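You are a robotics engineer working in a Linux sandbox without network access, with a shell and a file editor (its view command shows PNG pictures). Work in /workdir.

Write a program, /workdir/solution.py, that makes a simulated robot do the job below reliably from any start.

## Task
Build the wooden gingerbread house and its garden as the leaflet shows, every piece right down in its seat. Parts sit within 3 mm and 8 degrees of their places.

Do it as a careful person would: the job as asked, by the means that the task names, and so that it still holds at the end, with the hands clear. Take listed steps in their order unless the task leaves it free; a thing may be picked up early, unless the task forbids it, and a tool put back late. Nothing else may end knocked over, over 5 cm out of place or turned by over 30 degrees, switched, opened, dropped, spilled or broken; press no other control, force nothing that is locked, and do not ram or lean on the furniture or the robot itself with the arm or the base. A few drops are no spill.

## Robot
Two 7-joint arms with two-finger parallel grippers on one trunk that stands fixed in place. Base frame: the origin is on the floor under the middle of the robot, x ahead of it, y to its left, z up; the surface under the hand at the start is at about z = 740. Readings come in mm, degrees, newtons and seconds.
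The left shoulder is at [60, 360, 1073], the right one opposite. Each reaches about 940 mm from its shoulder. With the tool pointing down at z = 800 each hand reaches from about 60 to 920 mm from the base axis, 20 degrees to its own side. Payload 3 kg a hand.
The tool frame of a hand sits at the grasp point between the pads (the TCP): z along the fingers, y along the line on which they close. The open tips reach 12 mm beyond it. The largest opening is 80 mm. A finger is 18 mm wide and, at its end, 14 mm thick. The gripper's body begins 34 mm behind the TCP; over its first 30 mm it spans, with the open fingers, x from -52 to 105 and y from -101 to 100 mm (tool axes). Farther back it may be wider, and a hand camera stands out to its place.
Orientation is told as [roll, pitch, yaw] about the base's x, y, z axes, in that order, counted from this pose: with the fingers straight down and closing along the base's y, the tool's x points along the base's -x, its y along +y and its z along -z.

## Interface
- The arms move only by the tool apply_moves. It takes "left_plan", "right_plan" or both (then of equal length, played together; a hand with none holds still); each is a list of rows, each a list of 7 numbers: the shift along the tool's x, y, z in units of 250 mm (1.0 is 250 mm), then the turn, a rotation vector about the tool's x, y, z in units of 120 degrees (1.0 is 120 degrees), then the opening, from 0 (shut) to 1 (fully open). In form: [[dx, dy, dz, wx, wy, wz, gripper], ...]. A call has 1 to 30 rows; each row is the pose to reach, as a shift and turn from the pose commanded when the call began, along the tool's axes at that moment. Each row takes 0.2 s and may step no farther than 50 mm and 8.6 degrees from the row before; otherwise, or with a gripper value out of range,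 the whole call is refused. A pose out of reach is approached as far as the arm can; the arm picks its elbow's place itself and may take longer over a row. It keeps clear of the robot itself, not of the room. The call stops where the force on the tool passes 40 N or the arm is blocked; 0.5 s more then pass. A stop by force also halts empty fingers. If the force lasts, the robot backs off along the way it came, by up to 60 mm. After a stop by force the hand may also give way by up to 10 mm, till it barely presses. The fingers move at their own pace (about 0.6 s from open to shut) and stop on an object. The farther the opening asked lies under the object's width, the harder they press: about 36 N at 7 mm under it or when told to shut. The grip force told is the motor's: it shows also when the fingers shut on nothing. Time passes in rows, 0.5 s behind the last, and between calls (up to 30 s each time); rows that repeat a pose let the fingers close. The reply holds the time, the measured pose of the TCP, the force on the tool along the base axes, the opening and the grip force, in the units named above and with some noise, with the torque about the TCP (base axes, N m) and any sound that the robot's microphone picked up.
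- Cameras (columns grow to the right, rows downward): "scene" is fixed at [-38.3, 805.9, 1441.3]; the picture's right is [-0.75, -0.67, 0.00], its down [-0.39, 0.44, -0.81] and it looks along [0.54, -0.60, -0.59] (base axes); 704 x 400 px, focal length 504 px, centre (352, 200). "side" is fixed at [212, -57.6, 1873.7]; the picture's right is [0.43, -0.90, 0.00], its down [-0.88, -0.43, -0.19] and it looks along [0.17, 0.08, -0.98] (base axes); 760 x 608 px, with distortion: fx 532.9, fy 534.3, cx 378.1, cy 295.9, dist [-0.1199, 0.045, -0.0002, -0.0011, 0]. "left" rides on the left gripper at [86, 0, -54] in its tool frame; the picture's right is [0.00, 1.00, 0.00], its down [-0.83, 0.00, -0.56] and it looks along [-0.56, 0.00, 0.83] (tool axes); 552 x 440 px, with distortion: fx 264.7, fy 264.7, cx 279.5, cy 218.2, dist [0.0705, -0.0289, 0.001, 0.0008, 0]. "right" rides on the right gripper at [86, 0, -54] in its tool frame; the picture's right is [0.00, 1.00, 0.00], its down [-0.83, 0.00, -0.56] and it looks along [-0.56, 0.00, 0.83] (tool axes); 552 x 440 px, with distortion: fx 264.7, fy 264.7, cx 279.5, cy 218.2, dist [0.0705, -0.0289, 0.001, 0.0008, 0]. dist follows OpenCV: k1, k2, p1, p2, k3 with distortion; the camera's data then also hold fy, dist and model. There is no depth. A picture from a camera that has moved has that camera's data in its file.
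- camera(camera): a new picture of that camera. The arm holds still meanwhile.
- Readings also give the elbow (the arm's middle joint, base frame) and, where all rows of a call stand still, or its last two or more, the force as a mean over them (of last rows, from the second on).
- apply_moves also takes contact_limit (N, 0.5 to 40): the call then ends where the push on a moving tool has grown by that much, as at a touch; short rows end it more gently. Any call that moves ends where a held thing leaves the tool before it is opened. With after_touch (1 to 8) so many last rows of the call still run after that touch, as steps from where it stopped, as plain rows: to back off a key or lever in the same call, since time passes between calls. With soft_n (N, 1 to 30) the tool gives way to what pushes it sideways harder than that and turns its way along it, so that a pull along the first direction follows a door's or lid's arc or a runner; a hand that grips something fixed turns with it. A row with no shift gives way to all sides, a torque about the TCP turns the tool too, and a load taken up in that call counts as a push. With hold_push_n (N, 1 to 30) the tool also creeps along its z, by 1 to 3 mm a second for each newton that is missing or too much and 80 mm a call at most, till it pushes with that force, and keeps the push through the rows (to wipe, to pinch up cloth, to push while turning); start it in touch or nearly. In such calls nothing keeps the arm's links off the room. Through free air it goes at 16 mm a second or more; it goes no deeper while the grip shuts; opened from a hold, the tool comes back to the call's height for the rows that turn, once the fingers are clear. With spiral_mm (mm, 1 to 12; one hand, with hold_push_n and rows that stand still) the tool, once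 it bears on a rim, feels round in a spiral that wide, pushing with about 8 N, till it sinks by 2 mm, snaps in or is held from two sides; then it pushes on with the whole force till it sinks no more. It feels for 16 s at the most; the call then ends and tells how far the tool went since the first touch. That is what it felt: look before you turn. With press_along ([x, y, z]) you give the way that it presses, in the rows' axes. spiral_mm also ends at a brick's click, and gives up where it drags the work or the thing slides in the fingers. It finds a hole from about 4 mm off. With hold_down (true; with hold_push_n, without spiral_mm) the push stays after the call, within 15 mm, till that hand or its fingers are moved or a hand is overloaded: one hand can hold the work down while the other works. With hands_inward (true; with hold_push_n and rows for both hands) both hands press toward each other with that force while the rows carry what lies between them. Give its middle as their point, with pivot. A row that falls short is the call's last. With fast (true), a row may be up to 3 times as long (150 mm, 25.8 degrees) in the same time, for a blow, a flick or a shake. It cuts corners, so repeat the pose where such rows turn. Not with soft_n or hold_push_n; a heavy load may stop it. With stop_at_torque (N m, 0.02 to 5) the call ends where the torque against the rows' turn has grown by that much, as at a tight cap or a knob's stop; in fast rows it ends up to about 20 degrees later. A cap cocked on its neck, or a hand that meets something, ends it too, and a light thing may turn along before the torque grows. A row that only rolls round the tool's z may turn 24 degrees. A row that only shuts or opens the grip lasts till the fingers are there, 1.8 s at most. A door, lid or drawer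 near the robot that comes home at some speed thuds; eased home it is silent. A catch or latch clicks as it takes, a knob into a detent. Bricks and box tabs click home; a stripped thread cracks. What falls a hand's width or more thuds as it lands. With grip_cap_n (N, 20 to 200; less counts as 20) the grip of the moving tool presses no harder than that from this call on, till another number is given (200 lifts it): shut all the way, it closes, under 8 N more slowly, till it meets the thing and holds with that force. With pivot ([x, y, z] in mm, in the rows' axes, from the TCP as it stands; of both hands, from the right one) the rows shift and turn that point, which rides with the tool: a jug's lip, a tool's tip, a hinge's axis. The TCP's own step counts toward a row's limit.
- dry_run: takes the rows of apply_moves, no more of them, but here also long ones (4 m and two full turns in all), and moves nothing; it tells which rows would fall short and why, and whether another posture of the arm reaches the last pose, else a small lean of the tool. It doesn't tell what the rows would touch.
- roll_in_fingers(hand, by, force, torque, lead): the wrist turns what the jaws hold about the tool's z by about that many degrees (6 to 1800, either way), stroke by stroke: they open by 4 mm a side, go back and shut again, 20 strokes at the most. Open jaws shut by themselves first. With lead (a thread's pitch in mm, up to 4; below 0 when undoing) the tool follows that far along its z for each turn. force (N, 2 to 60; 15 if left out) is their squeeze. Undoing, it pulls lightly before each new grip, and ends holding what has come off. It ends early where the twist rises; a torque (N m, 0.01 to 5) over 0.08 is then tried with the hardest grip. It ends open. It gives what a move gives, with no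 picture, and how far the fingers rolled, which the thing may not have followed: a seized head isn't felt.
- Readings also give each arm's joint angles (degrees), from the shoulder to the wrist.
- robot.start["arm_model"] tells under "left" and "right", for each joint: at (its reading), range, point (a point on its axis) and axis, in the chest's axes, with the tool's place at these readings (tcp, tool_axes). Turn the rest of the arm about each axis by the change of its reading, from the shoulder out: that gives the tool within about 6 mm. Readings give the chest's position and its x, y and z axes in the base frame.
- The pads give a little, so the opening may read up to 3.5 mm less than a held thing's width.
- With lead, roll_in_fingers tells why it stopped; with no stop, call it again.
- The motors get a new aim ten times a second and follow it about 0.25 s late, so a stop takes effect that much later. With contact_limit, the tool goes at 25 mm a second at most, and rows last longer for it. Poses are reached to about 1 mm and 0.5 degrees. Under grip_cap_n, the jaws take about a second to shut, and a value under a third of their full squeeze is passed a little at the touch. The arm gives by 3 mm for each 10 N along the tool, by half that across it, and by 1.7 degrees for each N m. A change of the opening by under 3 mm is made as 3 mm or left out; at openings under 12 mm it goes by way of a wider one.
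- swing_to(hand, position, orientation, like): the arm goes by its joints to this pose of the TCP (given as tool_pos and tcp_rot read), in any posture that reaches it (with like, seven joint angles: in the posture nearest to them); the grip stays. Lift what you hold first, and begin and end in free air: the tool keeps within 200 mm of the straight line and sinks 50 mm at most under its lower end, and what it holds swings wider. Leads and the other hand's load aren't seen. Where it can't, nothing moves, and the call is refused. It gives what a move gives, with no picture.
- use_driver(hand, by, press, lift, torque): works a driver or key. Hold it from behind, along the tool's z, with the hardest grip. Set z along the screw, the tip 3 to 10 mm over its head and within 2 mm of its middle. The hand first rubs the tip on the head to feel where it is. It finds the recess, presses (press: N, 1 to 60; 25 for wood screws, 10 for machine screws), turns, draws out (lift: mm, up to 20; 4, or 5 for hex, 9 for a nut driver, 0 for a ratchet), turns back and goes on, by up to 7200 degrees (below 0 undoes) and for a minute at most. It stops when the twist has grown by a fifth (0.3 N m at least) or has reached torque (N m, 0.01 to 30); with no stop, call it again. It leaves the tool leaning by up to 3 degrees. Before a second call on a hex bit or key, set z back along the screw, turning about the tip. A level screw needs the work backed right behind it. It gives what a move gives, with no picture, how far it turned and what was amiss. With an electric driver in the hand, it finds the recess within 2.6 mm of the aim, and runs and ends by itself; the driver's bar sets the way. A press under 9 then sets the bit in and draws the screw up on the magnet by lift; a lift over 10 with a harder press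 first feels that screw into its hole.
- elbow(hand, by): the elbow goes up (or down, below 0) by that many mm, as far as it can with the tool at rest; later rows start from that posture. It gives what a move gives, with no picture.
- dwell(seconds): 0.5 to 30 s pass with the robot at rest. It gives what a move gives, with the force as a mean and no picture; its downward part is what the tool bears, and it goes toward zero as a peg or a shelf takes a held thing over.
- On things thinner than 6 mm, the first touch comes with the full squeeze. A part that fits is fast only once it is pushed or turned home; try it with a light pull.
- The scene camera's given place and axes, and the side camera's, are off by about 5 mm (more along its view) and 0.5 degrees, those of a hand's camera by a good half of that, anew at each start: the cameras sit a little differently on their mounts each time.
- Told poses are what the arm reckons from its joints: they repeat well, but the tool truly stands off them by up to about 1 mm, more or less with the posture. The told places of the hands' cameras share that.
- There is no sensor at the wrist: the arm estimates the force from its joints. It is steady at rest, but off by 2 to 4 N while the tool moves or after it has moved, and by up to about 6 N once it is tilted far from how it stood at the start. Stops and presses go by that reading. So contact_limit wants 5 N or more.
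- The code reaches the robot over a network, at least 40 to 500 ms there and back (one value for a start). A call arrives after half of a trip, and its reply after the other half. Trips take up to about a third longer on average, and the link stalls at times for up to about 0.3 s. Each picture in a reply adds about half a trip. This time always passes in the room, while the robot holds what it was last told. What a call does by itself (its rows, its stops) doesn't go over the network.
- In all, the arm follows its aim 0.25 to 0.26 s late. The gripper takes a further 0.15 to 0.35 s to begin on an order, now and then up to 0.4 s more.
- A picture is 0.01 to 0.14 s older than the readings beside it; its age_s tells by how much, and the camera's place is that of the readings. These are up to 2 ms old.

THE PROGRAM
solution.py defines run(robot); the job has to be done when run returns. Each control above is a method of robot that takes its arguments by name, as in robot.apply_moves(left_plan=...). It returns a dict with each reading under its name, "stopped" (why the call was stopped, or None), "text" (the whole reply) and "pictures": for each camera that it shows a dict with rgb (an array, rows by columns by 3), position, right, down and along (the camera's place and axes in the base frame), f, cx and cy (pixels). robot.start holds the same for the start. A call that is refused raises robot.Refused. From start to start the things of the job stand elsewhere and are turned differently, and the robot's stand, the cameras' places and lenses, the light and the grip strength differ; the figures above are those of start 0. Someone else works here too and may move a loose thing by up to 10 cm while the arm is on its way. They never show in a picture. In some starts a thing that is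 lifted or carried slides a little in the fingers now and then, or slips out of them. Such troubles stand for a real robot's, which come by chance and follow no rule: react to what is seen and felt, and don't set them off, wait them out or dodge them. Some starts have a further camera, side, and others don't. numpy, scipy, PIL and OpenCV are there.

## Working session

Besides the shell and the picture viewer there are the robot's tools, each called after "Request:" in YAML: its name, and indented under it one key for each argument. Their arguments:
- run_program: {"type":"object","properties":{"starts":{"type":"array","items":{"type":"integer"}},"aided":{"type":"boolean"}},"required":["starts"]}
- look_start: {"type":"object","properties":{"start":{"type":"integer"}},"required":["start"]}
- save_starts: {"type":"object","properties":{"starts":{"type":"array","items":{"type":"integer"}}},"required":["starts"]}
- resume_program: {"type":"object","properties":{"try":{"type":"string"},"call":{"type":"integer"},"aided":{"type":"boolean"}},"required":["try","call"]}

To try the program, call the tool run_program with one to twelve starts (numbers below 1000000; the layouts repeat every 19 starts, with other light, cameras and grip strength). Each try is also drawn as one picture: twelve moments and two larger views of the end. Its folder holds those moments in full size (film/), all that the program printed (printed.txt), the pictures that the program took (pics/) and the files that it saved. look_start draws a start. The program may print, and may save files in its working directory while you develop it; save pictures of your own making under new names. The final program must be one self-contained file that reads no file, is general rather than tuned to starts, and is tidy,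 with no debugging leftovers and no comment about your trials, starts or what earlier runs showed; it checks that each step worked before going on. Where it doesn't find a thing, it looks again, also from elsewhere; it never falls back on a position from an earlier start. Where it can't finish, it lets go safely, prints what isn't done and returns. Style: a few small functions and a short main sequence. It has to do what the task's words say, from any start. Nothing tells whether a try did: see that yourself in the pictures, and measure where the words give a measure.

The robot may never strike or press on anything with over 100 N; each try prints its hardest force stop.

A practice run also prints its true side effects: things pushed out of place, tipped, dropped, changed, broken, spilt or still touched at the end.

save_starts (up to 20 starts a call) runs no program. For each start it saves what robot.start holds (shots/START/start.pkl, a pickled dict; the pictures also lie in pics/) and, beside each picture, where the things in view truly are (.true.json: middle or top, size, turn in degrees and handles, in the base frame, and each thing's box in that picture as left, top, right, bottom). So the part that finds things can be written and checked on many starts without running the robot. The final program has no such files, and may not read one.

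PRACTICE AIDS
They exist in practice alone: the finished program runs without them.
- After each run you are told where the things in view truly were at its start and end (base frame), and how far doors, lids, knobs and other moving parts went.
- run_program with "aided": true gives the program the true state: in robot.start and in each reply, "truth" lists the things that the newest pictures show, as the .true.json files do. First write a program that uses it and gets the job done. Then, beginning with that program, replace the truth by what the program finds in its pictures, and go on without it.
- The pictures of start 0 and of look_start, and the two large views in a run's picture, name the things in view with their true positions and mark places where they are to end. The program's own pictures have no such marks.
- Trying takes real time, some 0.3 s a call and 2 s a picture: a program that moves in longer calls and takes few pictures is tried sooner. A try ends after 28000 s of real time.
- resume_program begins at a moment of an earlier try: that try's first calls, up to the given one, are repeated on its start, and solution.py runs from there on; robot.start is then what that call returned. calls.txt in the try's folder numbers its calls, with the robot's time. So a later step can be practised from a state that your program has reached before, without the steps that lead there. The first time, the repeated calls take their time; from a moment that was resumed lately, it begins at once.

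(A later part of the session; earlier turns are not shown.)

Request:
run_program:
  starts: [0,1,3,5,8,14,16,17]

```text
start 0: the program ran to its end; ended at 62 s after 49 calls; force stops 0; side effects: none; picture: runs/005_start0/film.png
truly, at the start (base frame, mm): snowy base board middle [541.0, 78.0, 749.0], turned -86.0 degrees; grooved corner post middle [548.0, -125.0, 787.0], turned -90.0 degrees; grooved corner post middle [548.0, -185.0, 787.0], turned -90.0 degrees; grooved corner post middle [548.0, -245.0, 787.0], turned -90.0 degrees; grooved corner post middle [548.0, -305.0, 787.0], turned -90.0 degrees; window wall middle [534.0, 326.0, 788.0], turned -77.0 degrees; window wall middle [582.0, 338.0, 788.0], turned -77.0 degrees; door gable middle [631.0, 349.0, 809.0], turned -77.0 degrees; door gable middle [680.0, 360.0, 809.0], turned -77.0 degrees; white ridge beam middle [362.0, 146.0, 753.0], turned -14.0 degrees; roof panel middle [403.0, 339.0, 756.0], turned -19.0 degrees; roof panel middle [576.0, 555.0, 756.0], turned -56.0 degrees; red chimney middle [356.0, -199.0, 763.0], turned -59.0 degrees; wooden lollipop middle [618.0, -165.0, 791.0], turned -90.0 degrees; wooden lollipop middle [618.0, -265.0, 791.0], turned -90.0 degrees; wooden gumdrop middle [695.0, -229.0, 756.0], turned -172.0 degrees
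truly, at the end (base frame, mm): snowy base board middle [541.0, 78.0, 749.0], turned -86.0 degrees; grooved corner post middle [548.0, -125.0, 787.0], turned -90.0 degrees; grooved corner post middle [548.0, -185.0, 787.0], turned -90.0 degrees; grooved corner post middle [548.0, -245.0, 787.0], turned -90.0 degrees; grooved corner post middle [548.0, -305.0, 787.0], turned -90.0 degrees; window wall middle [534.0, 326.0, 788.0], turned -77.0 degrees; window wall middle [582.0, 338.0, 788.0], turned -77.0 degrees; door gable middle [631.0, 349.0, 809.0], turned -77.0 degrees; door gable middle [680.0, 360.0, 809.0], turned -77.0 degrees; white ridge beam middle [362.0, 146.0, 753.0], turned -14.0 degrees; roof panel middle [403.0, 339.0, 756.0], turned -19.0 degrees; roof panel middle [576.0, 555.0, 756.0], turned -56.0 degrees; red chimney middle [356.0, -199.0, 763.0], turned -59.0 degrees; wooden lollipop middle [618.0, -165.0, 791.0], turned -90.0 degrees; wooden lollipop middle [618.0, -265.0, 791.0], turned -90.0 degrees; wooden gumdrop middle [695.0, -229.0, 756.0], turned -172.0 degrees
{'stopped': None, 'text': 'left hand would fall short: row 2 (row 2: the arm is stretched; short by 196.0 mm and 0.0 degrees; no clear posture reaches the last pose from here)', 'left hand would fall short': 'row 2 (row 2: the arm is stretched; short by 196.0 mm and 0.0 degrees; no clear posture reaches the last pose from here)', 'pictures': {}}
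{'stopped': None, 'text': 'every row is in reach', 'every row is in reach': '', 'pictures': {}}
18.599999999999998 t: 35.3
left_tool_pos: [549.8, 199.8, 949.6]
left_tcp_rot: [0.0, 0.1, -90.0]
left_ft_force: [2.4, 0.1, -0.6]
left_wrist_torque: [-0.03, 0.26, 0.14]
left_width: 80.1
left_grip_force: 0.1
left_joint angles: [11.3, 4.3, 6.8, 132.9, -0.8, 43.0, -71.3]
left_elbow: [160.9, 330.0, 1382.1]
right_tool_pos: [479.7, -520.0, 1048.2]
right_t
2.8000000000000043 t: 38.1
left_tool_pos: [549.8, 199.9, 950.1]
left_tcp_rot: [-0.3, 0.1, -89.9]
left_ft_force: [1.6, 0.1, -3.3]
left_wrist_torque: [0.03, 0.27, -0.05]
left_width: 80.1
left_grip_force: 0.1
left_joint angles: [71.0, 7.2, -53.1, 132.5, 8.2, 43.8, -77.7]
left_elbow: [151.1, 298.1, 1380.0]
right_tool_pos: [479.8, -519.8, 1048.2]
right
(0, 0, 0) [ 0.  -0.1 -0.1] [ 0.  -0.1 -0.1] [-0.3, 0.2, -89.9] [1.5, -0.2, -3.7] 40.2
(0.3, 0, 0) [ 0.  -0.1 -0.1] [ 0.  -0.1 -0.1] [-0.3, 0.2, -89.9] [1.5, -0.3, -3.7] 42.3
(0.6, 0, 0) [0.7 0.4 0.1] [0.7 0.3 0.1] [0.0, -0.2, -89.9] [1.7, -0.9, -1.9] 44.5
(0.6, 0.3, 0) [0.7 0.3 0.1] [0.7 0.3 0.1] [0.0, -0.2, -89.9] [1.7, -0.8, -2.1] 46.7
(0.6, 0.6, 0) [0.7 0.3 0.1] [0.7 0.3 0.1] [0.0, -0.2, -89.9] [1.6, -0.9, -2.0] 48.8
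(0, 0, 0) [0.7 0.3 0.1] [0.7 0.3 0.1] [0.0, -0.2, -89.9] [1.8, -0.9, -1.9] 50.9
(-0.3, 0, 0) [-0.2  0.2  0. ] [-0.2  0.4  0. ] [0.0, -0.2, -89.9] [2.6, -1.4, -2.1] 53.0
(0, 0, -3) [-0.1  0.2 -2.8] [ 0.   0.2 -2.7] [0.0, -0.2, -89.9] [1.3, -2.0, 0.1] 55.1
(0, 0, -6) [-0.2  0.  -6.2] [-0.1  0.  -6.1] [0.0, -0.2, -89.9] [1.3, 0.3, 1.8] 57.2
(1, 1, -6) [ 1.3  1.1 -6.1] [ 1.2  1.  -6.1] [0.0, -0.2, -89.9] [1.4, -0.7, 0.7] 59.4
(0, 0, -26) [  0.2   0.7 -26.1] [  0.2   0.5 -26.3] [0.0, -0.2, -89.9] [-0.6, -1.9, -0.1] 61.5

start 1: the program ran to its end; ended at 28 s after 23 calls; force stops 0; side effects: none; picture: runs/005_start1/film.png
truly, at the start (base frame, mm): snowy base board middle [673.0, 49.0, 749.0], turned -179.0 degrees; grooved corner post middle [603.0, -188.0, 787.0], turned -94.0 degrees; grooved corner post middle [600.0, -247.0, 787.0], turned -94.0 degrees; grooved corner post middle [596.0, -307.0, 787.0], turned -94.0 degrees; grooved corner post middle [592.0, -367.0, 787.0], turned -94.0 degrees; window wall middle [621.0, 364.0, 788.0], turned -107.0 degrees; window wall middle [668.0, 350.0, 788.0], turned -107.0 degrees; door gable middle [716.0, 335.0, 809.0], turned -107.0 degrees; door gable middle [764.0, 321.0, 809.0], turned -107.0 degrees; white ridge beam middle [471.0, 16.0, 753.0], turned -178.0 degrees; roof panel middle [469.0, 281.0, 756.0], turned -156.0 degrees; roof panel middle [486.0, 442.0, 756.0], turned 160.0 degrees; red chimney middle [428.0, -23.0, 763.0], turned 139.0 degrees; wooden lollipop middle [671.0, -232.0, 791.0], turned -94.0 degrees; wooden lollipop middle [665.0, -332.0, 791.0], turned -94.0 degrees; wooden gumdrop middle [430.0, 143.0, 756.0], turned 87.0 degrees
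truly, at the end (base frame, mm): snowy base board middle [673.0, 49.0, 749.0], turned -179.0 degrees; grooved corner post middle [603.0, -188.0, 787.0], turned -94.0 degrees; grooved corner post middle [600.0, -247.0, 787.0], turned -94.0 degrees; grooved corner post middle [596.0, -307.0, 787.0], turned -94.0 degrees; grooved corner post middle [592.0, -367.0, 787.0], turned -94.0 degrees; window wall middle [621.0, 364.0, 788.0], turned -107.0 degrees; window wall middle [668.0, 350.0, 788.0], turned -107.0 degrees; door gable middle [716.0, 335.0, 809.0], turned -107.0 degrees; door gable middle [764.0, 321.0, 809.0], turned -107.0 degrees; white ridge beam middle [471.0, 16.0, 753.0], turned -178.0 degrees; roof panel middle [469.0, 281.0, 756.0], turned -156.0 degrees; roof panel middle [486.0, 442.0, 756.0], turned 160.0 degrees; red chimney middle [428.0, -23.0, 763.0], turned 139.0 degrees; wooden lollipop middle [671.0, -232.0, 791.0], turned -94.0 degrees; wooden lollipop middle [665.0, -332.0, 791.0], turned -94.0 degrees; wooden gumdrop middle [430.0, 143.0, 756.0], turned 87.0 degrees

start 3: the program ran to its end; ended at 27 s after 23 calls; force stops 0; side effects: none; picture: runs/005_start3/film.png
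truly, at the start (base frame, mm): snowy base board middle [628.0, -70.0, 749.0], turned -90.0 degrees; grooved corner post middle [662.0, -276.0, 787.0], turned -90.0 degrees; grooved corner post middle [662.0, -336.0, 787.0], turned -90.0 degrees; grooved corner post middle [663.0, -396.0, 787.0], turned -90.0 degrees; grooved corner post middle [663.0, -456.0, 787.0], turned -90.0 degrees; window wall middle [598.0, 261.0, 788.0], turned -104.0 degrees; window wall middle [647.0, 249.0, 788.0], turned -104.0 degrees; door gable middle [695.0, 237.0, 809.0], turned -104.0 degrees; door gable middle [744.0, 225.0, 809.0], turned -104.0 degrees; white ridge beam middle [455.0, -23.0, 753.0], turned 158.0 degrees; roof panel middle [490.0, 138.0, 756.0], turned -2.0 degrees; roof panel middle [472.0, 301.0, 756.0], turned 108.0 degrees; red chimney middle [747.0, -522.0, 751.0], turned 55.0 degrees; wooden lollipop middle [732.0, -316.0, 791.0], turned -90.0 degrees; wooden lollipop middle [733.0, -416.0, 791.0], turned -90.0 degrees; wooden gumdrop middle [621.0, -229.0, 756.0], turned -62.0 degrees
truly, at the end (base frame, mm): snowy base board middle [628.0, -70.0, 749.0], turned -90.0 degrees; grooved corner post middle [662.0, -276.0, 787.0], turned -90.0 degrees; grooved corner post middle [662.0, -336.0, 787.0], turned -90.0 degrees; grooved corner post middle [663.0, -396.0, 787.0], turned -90.0 degrees; grooved corner post middle [663.0, -456.0, 787.0], turned -90.0 degrees; window wall middle [598.0, 261.0, 788.0], turned -104.0 degrees; window wall middle [647.0, 249.0, 788.0], turned -104.0 degrees; door gable middle [695.0, 237.0, 809.0], turned -104.0 degrees; door gable middle [744.0, 225.0, 809.0], turned -104.0 degrees; white ridge beam middle [455.0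, -23.0, 753.0], turned 158.0 degrees; roof panel middle [490.0, 138.0, 756.0], turned -2.0 degrees; roof panel middle [472.0, 301.0, 756.0], turned 108.0 degrees; red chimney middle [747.0, -522.0, 751.0], turned 55.0 degrees; wooden lollipop middle [732.0, -316.0, 791.0], turned -90.0 degrees; wooden lollipop middle [733.0, -416.0, 791.0], turned -90.0 degrees; wooden gumdrop middle [621.0, -229.0, 756.0], turned -62.0 degrees

start 5: the program ran to its end; ended at 28 s after 23 calls; force stops 0; side effects: none; picture: runs/005_start5/film.png
truly, at the start (base frame, mm): snowy base board middle [525.0, 136.0, 749.0], turned 12.0 degrees; grooved corner post middle [478.0, -63.0, 787.0], turned -88.0 degrees; grooved corner post middle [479.0, -123.0, 787.0], turned -88.0 degrees; grooved corner post middle [481.0, -183.0, 787.0], turned -88.0 degrees; grooved corner post middle [483.0, -243.0, 787.0], turned -88.0 degrees; window wall middle [489.0, 409.0, 788.0], turned -98.0 degrees; window wall middle [538.0, 402.0, 788.0], turned -98.0 degrees; door gable middle [587.0, 394.0, 809.0], turned -98.0 degrees; door gable middle [637.0, 387.0, 809.0], turned -98.0 degrees; white ridge beam middle [285.0, 155.0, 753.0], turned 174.0 degrees; roof panel middle [313.0, 303.0, 756.0], turned 0.0 degrees; roof panel middle [442.0, 617.0, 756.0], turned -39.0 degrees; red chimney middle [448.0, -367.0, 763.0], turned 35.0 degrees; wooden lollipop middle [549.0, -101.0, 791.0], turned -88.0 degrees; wooden lollipop middle [552.0, -201.0, 791.0], turned -88.0 degrees; wooden gumdrop middle [617.0, -79.0, 756.0], turned -1.0 degrees
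truly, at the end (base frame, mm): snowy base board middle [525.0, 136.0, 749.0], turned 12.0 degrees; grooved corner post middle [478.0, -63.0, 787.0], turned -88.0 degrees; grooved corner post middle [479.0, -123.0, 787.0], turned -88.0 degrees; grooved corner post middle [481.0, -183.0, 787.0], turned -88.0 degrees; grooved corner post middle [483.0, -243.0, 787.0], turned -88.0 degrees; window wall middle [489.0, 409.0, 788.0], turned -98.0 degrees; window wall middle [538.0, 402.0, 788.0], turned -98.0 degrees; door gable middle [587.0, 394.0, 809.0], turned -98.0 degrees; door gable middle [637.0, 387.0, 809.0], turned -98.0 degrees; white ridge beam middle [285.0, 155.0, 753.0], turned 174.0 degrees; roof panel middle [313.0, 303.0, 756.0], turned 0.0 degrees; roof panel middle [442.0, 617.0, 756.0], turned -39.0 degrees; red chimney middle [448.0, -367.0, 763.0], turned 35.0 degrees; wooden lollipop middle [549.0, -101.0, 791.0], turned -88.0 degrees; wooden lollipop middle [552.0, -201.0, 791.0], turned -88.0 degrees; wooden gumdrop middle [617.0, -79.0, 756.0], turned -1.0 degrees

start 8: the program ran to its end; ended at 30 s after 23 calls; force stops 0; side effects: none; picture: runs/005_start8/film.png
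truly, at the start (base frame, mm): snowy base board middle [601.0, 30.0, 749.0], turned -89.0 degrees; grooved corner post middle [631.0, -239.0, 787.0], turned -108.0 degrees; grooved corner post middle [612.0, -296.0, 787.0], turned -108.0 degrees; grooved corner post middle [593.0, -353.0, 787.0], turned -108.0 degrees; grooved corner post middle [574.0, -410.0, 787.0], turned -108.0 degrees; window wall middle [606.0, 339.0, 788.0], turned -94.0 degrees; window wall middle [656.0, 335.0, 788.0], turned -94.0 degrees; door gable middle [706.0, 332.0, 809.0], turned -94.0 degrees; door gable middle [756.0, 329.0, 809.0], turned -94.0 degrees; white ridge beam middle [409.0, 37.0, 753.0], turned -167.0 degrees; roof panel middle [466.0, 261.0, 756.0], turned 153.0 degrees; roof panel middle [501.0, 490.0, 756.0], turned -127.0 degrees; red chimney middle [624.0, -503.0, 751.0], turned -87.0 degrees; wooden lollipop middle [685.0, -299.0, 791.0], turned -108.0 degrees; wooden lollipop middle [653.0, -394.0, 791.0], turned -108.0 degrees; wooden gumdrop middle [443.0, -105.0, 756.0], turned -150.0 degrees
truly, at the end (base frame, mm): snowy base board middle [601.0, 30.0, 749.0], turned -89.0 degrees; grooved corner post middle [631.0, -239.0, 787.0], turned -108.0 degrees; grooved corner post middle [612.0, -296.0, 787.0], turned -108.0 degrees; grooved corner post middle [593.0, -353.0, 787.0], turned -108.0 degrees; grooved corner post middle [574.0, -410.0, 787.0], turned -108.0 degrees; window wall middle [606.0, 339.0, 788.0], turned -94.0 degrees; window wall middle [656.0, 335.0, 788.0], turned -94.0 degrees; door gable middle [706.0, 332.0, 809.0], turned -94.0 degrees; door gable middle [756.0, 329.0, 809.0], turned -94.0 degrees; white ridge beam middle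 [409.0, 37.0, 753.0], turned -167.0 degrees; roof panel middle [466.0, 261.0, 756.0], turned 153.0 degrees; roof panel middle [501.0, 490.0, 756.0], turned -127.0 degrees; red chimney middle [624.0, -503.0, 751.0], turned -87.0 degrees; wooden lollipop middle [685.0, -299.0, 791.0], turned -108.0 degrees; wooden lollipop middle [653.0, -394.0, 791.0], turned -108.0 degrees; wooden gumdrop middle [443.0, -105.0, 756.0], turned -150.0 degrees

start 14: the program ran to its end; ended at 38 s after 23 calls; force stops 0; side effects: none; picture: runs/005_start14/film.png
truly, at the start (base frame, mm): snowy base board middle [681.0, -79.0, 749.0], turned 0.0 degrees; grooved corner post middle [698.0, -275.0, 787.0], turned -90.0 degrees; grooved corner post middle [698.0, -335.0, 787.0], turned -90.0 degrees; grooved corner post middle [698.0, -395.0, 787.0], turned -90.0 degrees; grooved corner post middle [698.0, -455.0, 787.0], turned -90.0 degrees; window wall middle [650.0, 186.0, 788.0], turned -96.0 degrees; window wall middle [700.0, 181.0, 788.0], turned -96.0 degrees; door gable middle [749.0, 176.0, 809.0], turned -96.0 degrees; door gable middle [799.0, 171.0, 809.0], turned -96.0 degrees; white ridge beam middle [497.0, 41.0, 753.0], turned 172.0 degrees; roof panel middle [535.0, 192.0, 756.0], turned 7.0 degrees; roof panel middle [667.0, 371.0, 756.0], turned -147.0 degrees; red chimney middle [843.0, -145.0, 763.0], turned 89.0 degrees; wooden lollipop middle [768.0, -315.0, 791.0], turned -90.0 degrees; wooden lollipop middle [768.0, -415.0, 791.0], turned -90.0 degrees; wooden gumdrop middle [593.0, -539.0, 756.0], turned -16.0 degrees
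truly, at the end (base frame, mm): snowy base board middle [681.0, -79.0, 749.0], turned 0.0 degrees; grooved corner post middle [698.0, -275.0, 787.0], turned -90.0 degrees; grooved corner post middle [698.0, -335.0, 787.0], turned -90.0 degrees; grooved corner post middle [698.0, -395.0, 787.0], turned -90.0 degrees; grooved corner post middle [698.0, -455.0, 787.0], turned -90.0 degrees; window wall middle [650.0, 186.0, 788.0], turned -96.0 degrees; window wall middle [700.0, 181.0, 788.0], turned -96.0 degrees; door gable middle [749.0, 176.0, 809.0], turned -96.0 degrees; door gable middle [799.0, 171.0, 809.0], turned -96.0 degrees; white ridge beam middle [497.0, 41.0, 753.0], turned 172.0 degrees; roof panel middle [535.0, 192.0, 756.0], turned 7.0 degrees; roof panel middle [667.0, 371.0, 756.0], turned -147.0 degrees; red chimney middle [843.0, -145.0, 763.0], turned 89.0 degrees; wooden lollipop middle [768.0, -315.0, 791.0], turned -90.0 degrees; wooden lollipop middle [768.0, -415.0, 791.0], turned -90.0 degrees; wooden gumdrop middle [593.0, -539.0, 756.0], turned -16.0 degrees

start 16: the program ran to its end; ended at 27 s after 23 calls; force stops 0; side effects: none; picture: runs/005_start16/film.png
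truly, at the start (base frame, mm): snowy base board middle [507.0, -19.0, 749.0], turned -89.0 degrees; grooved corner post middle [467.0, -266.0, 787.0], turned -86.0 degrees; grooved corner post middle [471.0, -326.0, 787.0], turned -86.0 degrees; grooved corner post middle [475.0, -386.0, 787.0], turned -86.0 degrees; grooved corner post middle [480.0, -445.0, 787.0], turned -86.0 degrees; window wall middle [479.0, 228.0, 788.0], turned -88.0 degrees; window wall middle [529.0, 230.0, 788.0], turned -88.0 degrees; door gable middle [579.0, 232.0, 809.0], turned -88.0 degrees; door gable middle [629.0, 234.0, 809.0], turned -88.0 degrees; white ridge beam middle [366.0, -21.0, 753.0], turned 7.0 degrees; roof panel middle [364.0, 195.0, 756.0], turned -5.0 degrees; roof panel middle [340.0, 339.0, 756.0], turned 9.0 degrees; red chimney middle [670.0, -343.0, 763.0], turned 52.0 degrees; wooden lollipop middle [540.0, -301.0, 791.0], turned -86.0 degrees; wooden lollipop middle [547.0, -401.0, 791.0], turned -86.0 degrees; wooden gumdrop middle [292.0, -159.0, 756.0], turned 4.0 degrees
truly, at the end (base frame, mm): snowy base board middle [507.0, -19.0, 749.0], turned -89.0 degrees; grooved corner post middle [467.0, -266.0, 787.0], turned -86.0 degrees; grooved corner post middle [471.0, -326.0, 787.0], turned -86.0 degrees; grooved corner post middle [475.0, -386.0, 787.0], turned -86.0 degrees; grooved corner post middle [480.0, -445.0, 787.0], turned -86.0 degrees; window wall middle [479.0, 228.0, 788.0], turned -88.0 degrees; window wall middle [529.0, 230.0, 788.0], turned -88.0 degrees; door gable middle [579.0, 232.0, 809.0], turned -88.0 degrees; door gable middle [629.0, 234.0, 809.0], turned -88.0 degrees; white ridge beam middle [366.0, -21.0, 753.0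], turned 7.0 degrees; roof panel middle [364.0, 195.0, 756.0], turned -5.0 degrees; roof panel middle [340.0, 339.0, 756.0], turned 9.0 degrees; red chimney middle [670.0, -343.0, 763.0], turned 52.0 degrees; wooden lollipop middle [540.0, -301.0, 791.0], turned -86.0 degrees; wooden lollipop middle [547.0, -401.0, 791.0], turned -86.0 degrees; wooden gumdrop middle [292.0, -159.0, 756.0], turned 4.0 degrees

start 17: the program ran to its end; ended at 38 s after 23 calls; force stops 0; side effects: none; picture: runs/005_start17/film.png
truly, at the start (base frame, mm): snowy base board middle [648.0, -4.0, 749.0], turned 174.0 degrees; grooved corner post middle [653.0, -183.0, 787.0], turned -83.0 degrees; grooved corner post middle [660.0, -243.0, 787.0], turned -83.0 degrees; grooved corner post middle [668.0, -302.0, 787.0], turned -83.0 degrees; grooved corner post middle [675.0, -362.0, 787.0], turned -83.0 degrees; window wall middle [644.0, 289.0, 788.0], turned -89.0 degrees; window wall middle [694.0, 290.0, 788.0], turned -89.0 degrees; door gable middle [744.0, 291.0, 809.0], turned -89.0 degrees; door gable middle [794.0, 292.0, 809.0], turned -89.0 degrees; white ridge beam middle [455.0, -50.0, 753.0], turned 22.0 degrees; roof panel middle [508.0, 235.0, 756.0], turned 23.0 degrees; roof panel middle [598.0, 427.0, 756.0], turned 104.0 degrees; red chimney middle [782.0, -158.0, 751.0], turned 66.0 degrees; wooden lollipop middle [727.0, -214.0, 791.0], turned -83.0 degrees; wooden lollipop middle [740.0, -313.0, 791.0], turned -83.0 degrees; wooden gumdrop middle [449.0, -255.0, 756.0], turned 31.0 degrees
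truly, at the end (base frame, mm): snowy base board middle [648.0, -4.0, 749.0], turned 174.0 degrees; grooved corner post middle [653.0, -183.0, 787.0], turned -83.0 degrees; grooved corner post middle [660.0, -243.0, 787.0], turned -83.0 degrees; grooved corner post middle [668.0, -302.0, 787.0], turned -83.0 degrees; grooved corner post middle [675.0, -362.0, 787.0], turned -83.0 degrees; window wall middle [644.0, 289.0, 788.0], turned -89.0 degrees; window wall middle [694.0, 290.0, 788.0], turned -89.0 degrees; door gable middle [744.0, 291.0, 809.0], turned -89.0 degrees; door gable middle [794.0, 292.0, 809.0], turned -89.0 degrees; white ridge beam middle [455.0, -50.0, 753.0], turned 22.0 degrees; roof panel middle [508.0, 235.0, 756.0], turned 23.0 degrees; roof panel middle [598.0, 427.0, 756.0], turned 104.0 degrees; red chimney middle [782.0, -158.0, 751.0], turned 66.0 degrees; wooden lollipop middle [727.0, -214.0, 791.0], turned -83.0 degrees; wooden lollipop middle [740.0, -313.0, 791.0], turned -83.0 degrees; wooden gumdrop middle [449.0, -255.0, 756.0], turned 31.0 degrees
```

```bash
cd /workdir; ls runs; cat runs/005_start0/printed.txt | cut -c1-900
```

```text
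002_start0
003_start0
004_start0
005_start0
005_start1
005_start14
005_start16
005_start17
005_start3
005_start5
005_start8
{'stopped': None, 'text': 'left hand would fall short: row 2 (row 2: the arm is stretched; short by 196.0 mm and 0.0 degrees; no clear posture reaches the last pose from here)', 'left hand would fall short': 'row 2 (row 2: the arm is stretched; short by 196.0 mm and 0.0 degrees; no clear posture reaches the last pose from here)', 'pictures': {}}
{'stopped': None, 'text': 'every row is in reach', 'every row is in reach': '', 'pictures': {}}
18.599999999999998 t: 35.3
left_tool_pos: [549.8, 199.8, 949.6]
left_tcp_rot: [0.0, 0.1, -90.0]
left_ft_force: [2.4, 0.1, -0.6]
left_wrist_torque: [-0.03, 0.26, 0.14]
left_width: 80.1
left_grip_force: 0.1
left_joint angles: [11.3, 4.3, 6.8, 132.9, -0.8, 43.0, -71.3]
left_elbow: [160.9, 330.0, 1382.1]
right_tool_pos: [479.7, -520.0, 1048.2]
right_t
2.8000000000000043 t: 38.1
left_tool_pos: [549.8, 199.9, 950.1]
left_tcp_rot: [-0.3, 0.1, -89.9]
left_ft_force: [1.6, 0.1, -3.3]
left_wrist_torque: [0.03, 0.27, -0.05]
left_width: 80.1
left_grip_force: 0.1
left_joint angles: [71.0, 7.2, -53.1, 132.5, 8.2, 43.8, -77.7]
left_elbow: [151.1, 298.1, 1380.0]
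right_tool_pos: [479.8, -519.8, 1048.2]
right
(0, 0, 0) [ 0.  -0.1 -0.1] [ 0.  -0.1 -0.1] [-0.3, 0.2, -89.9] [1.5, -0.2, -3.7] 40.2
(0.3, 0, 0) [ 0.  -0.1 -0.1] [ 0.  -0.1 -0.1] [-0.3, 0.2, -89.9] [1.5, -0.3, -3.7] 42.3
(0.6, 0, 0) [0.7 0.4 0.1] [0.7 0.3 0.1] [0.0, -0.2, -89.9] [1.7, -0.9, -1.9] 44.5
(0.6, 0.3, 0) [0.7 0.3 0.1] [0.7 0.3 0.1] [0.0, -0.2, -89.9] [1.7, -0.8, -2.1] 46.7
(0.6, 0.6, 0) [0.7 0.3 0.1] [0.7 0.3 0.1] [0.0, -0.2, -89.9] [1.6, -0.9, -2.0] 48.8
(0, 0, 0) [0.7 0.3 0.1] [0.7 0.3 0.1] [0.0, -0.2, -89.9] [1.8, -0.9, -1.9] 50.9
(-0.3, 0, 0) [-0.2  0.2  0. ] [-0.2  0.4  0. ] [0.0, -0.2, -89.9] [2.6, -1.4, -2.1] 53.0
(0, 0, -3) [-0.1  0.2 -2.8] [ 0.   0.2 -2.7] [0.0, -0.2, -89.9] [1.3, -2.0, 0.1] 55.1
(0, 0, -6) [-0.2  0.  -6.2] [-0.1  0.  -6.1] [0.0, -0.2, -89.9] [1.3, 0.3, 1.8] 57.2
(1, 1, -6) [ 1.3  1.1 -6.1] [ 1.2  1.  -6.1] [0.0, -0.2, -89.9] [1.4, -0.7, 0.7] 59.4
(0, 0, -26) [  0.2   0.7 -26.1] [  0.2   0.5 -26.3] [0.0, -0.2, -89.9] [-0.6, -1.9, -0.1] 61.5
```

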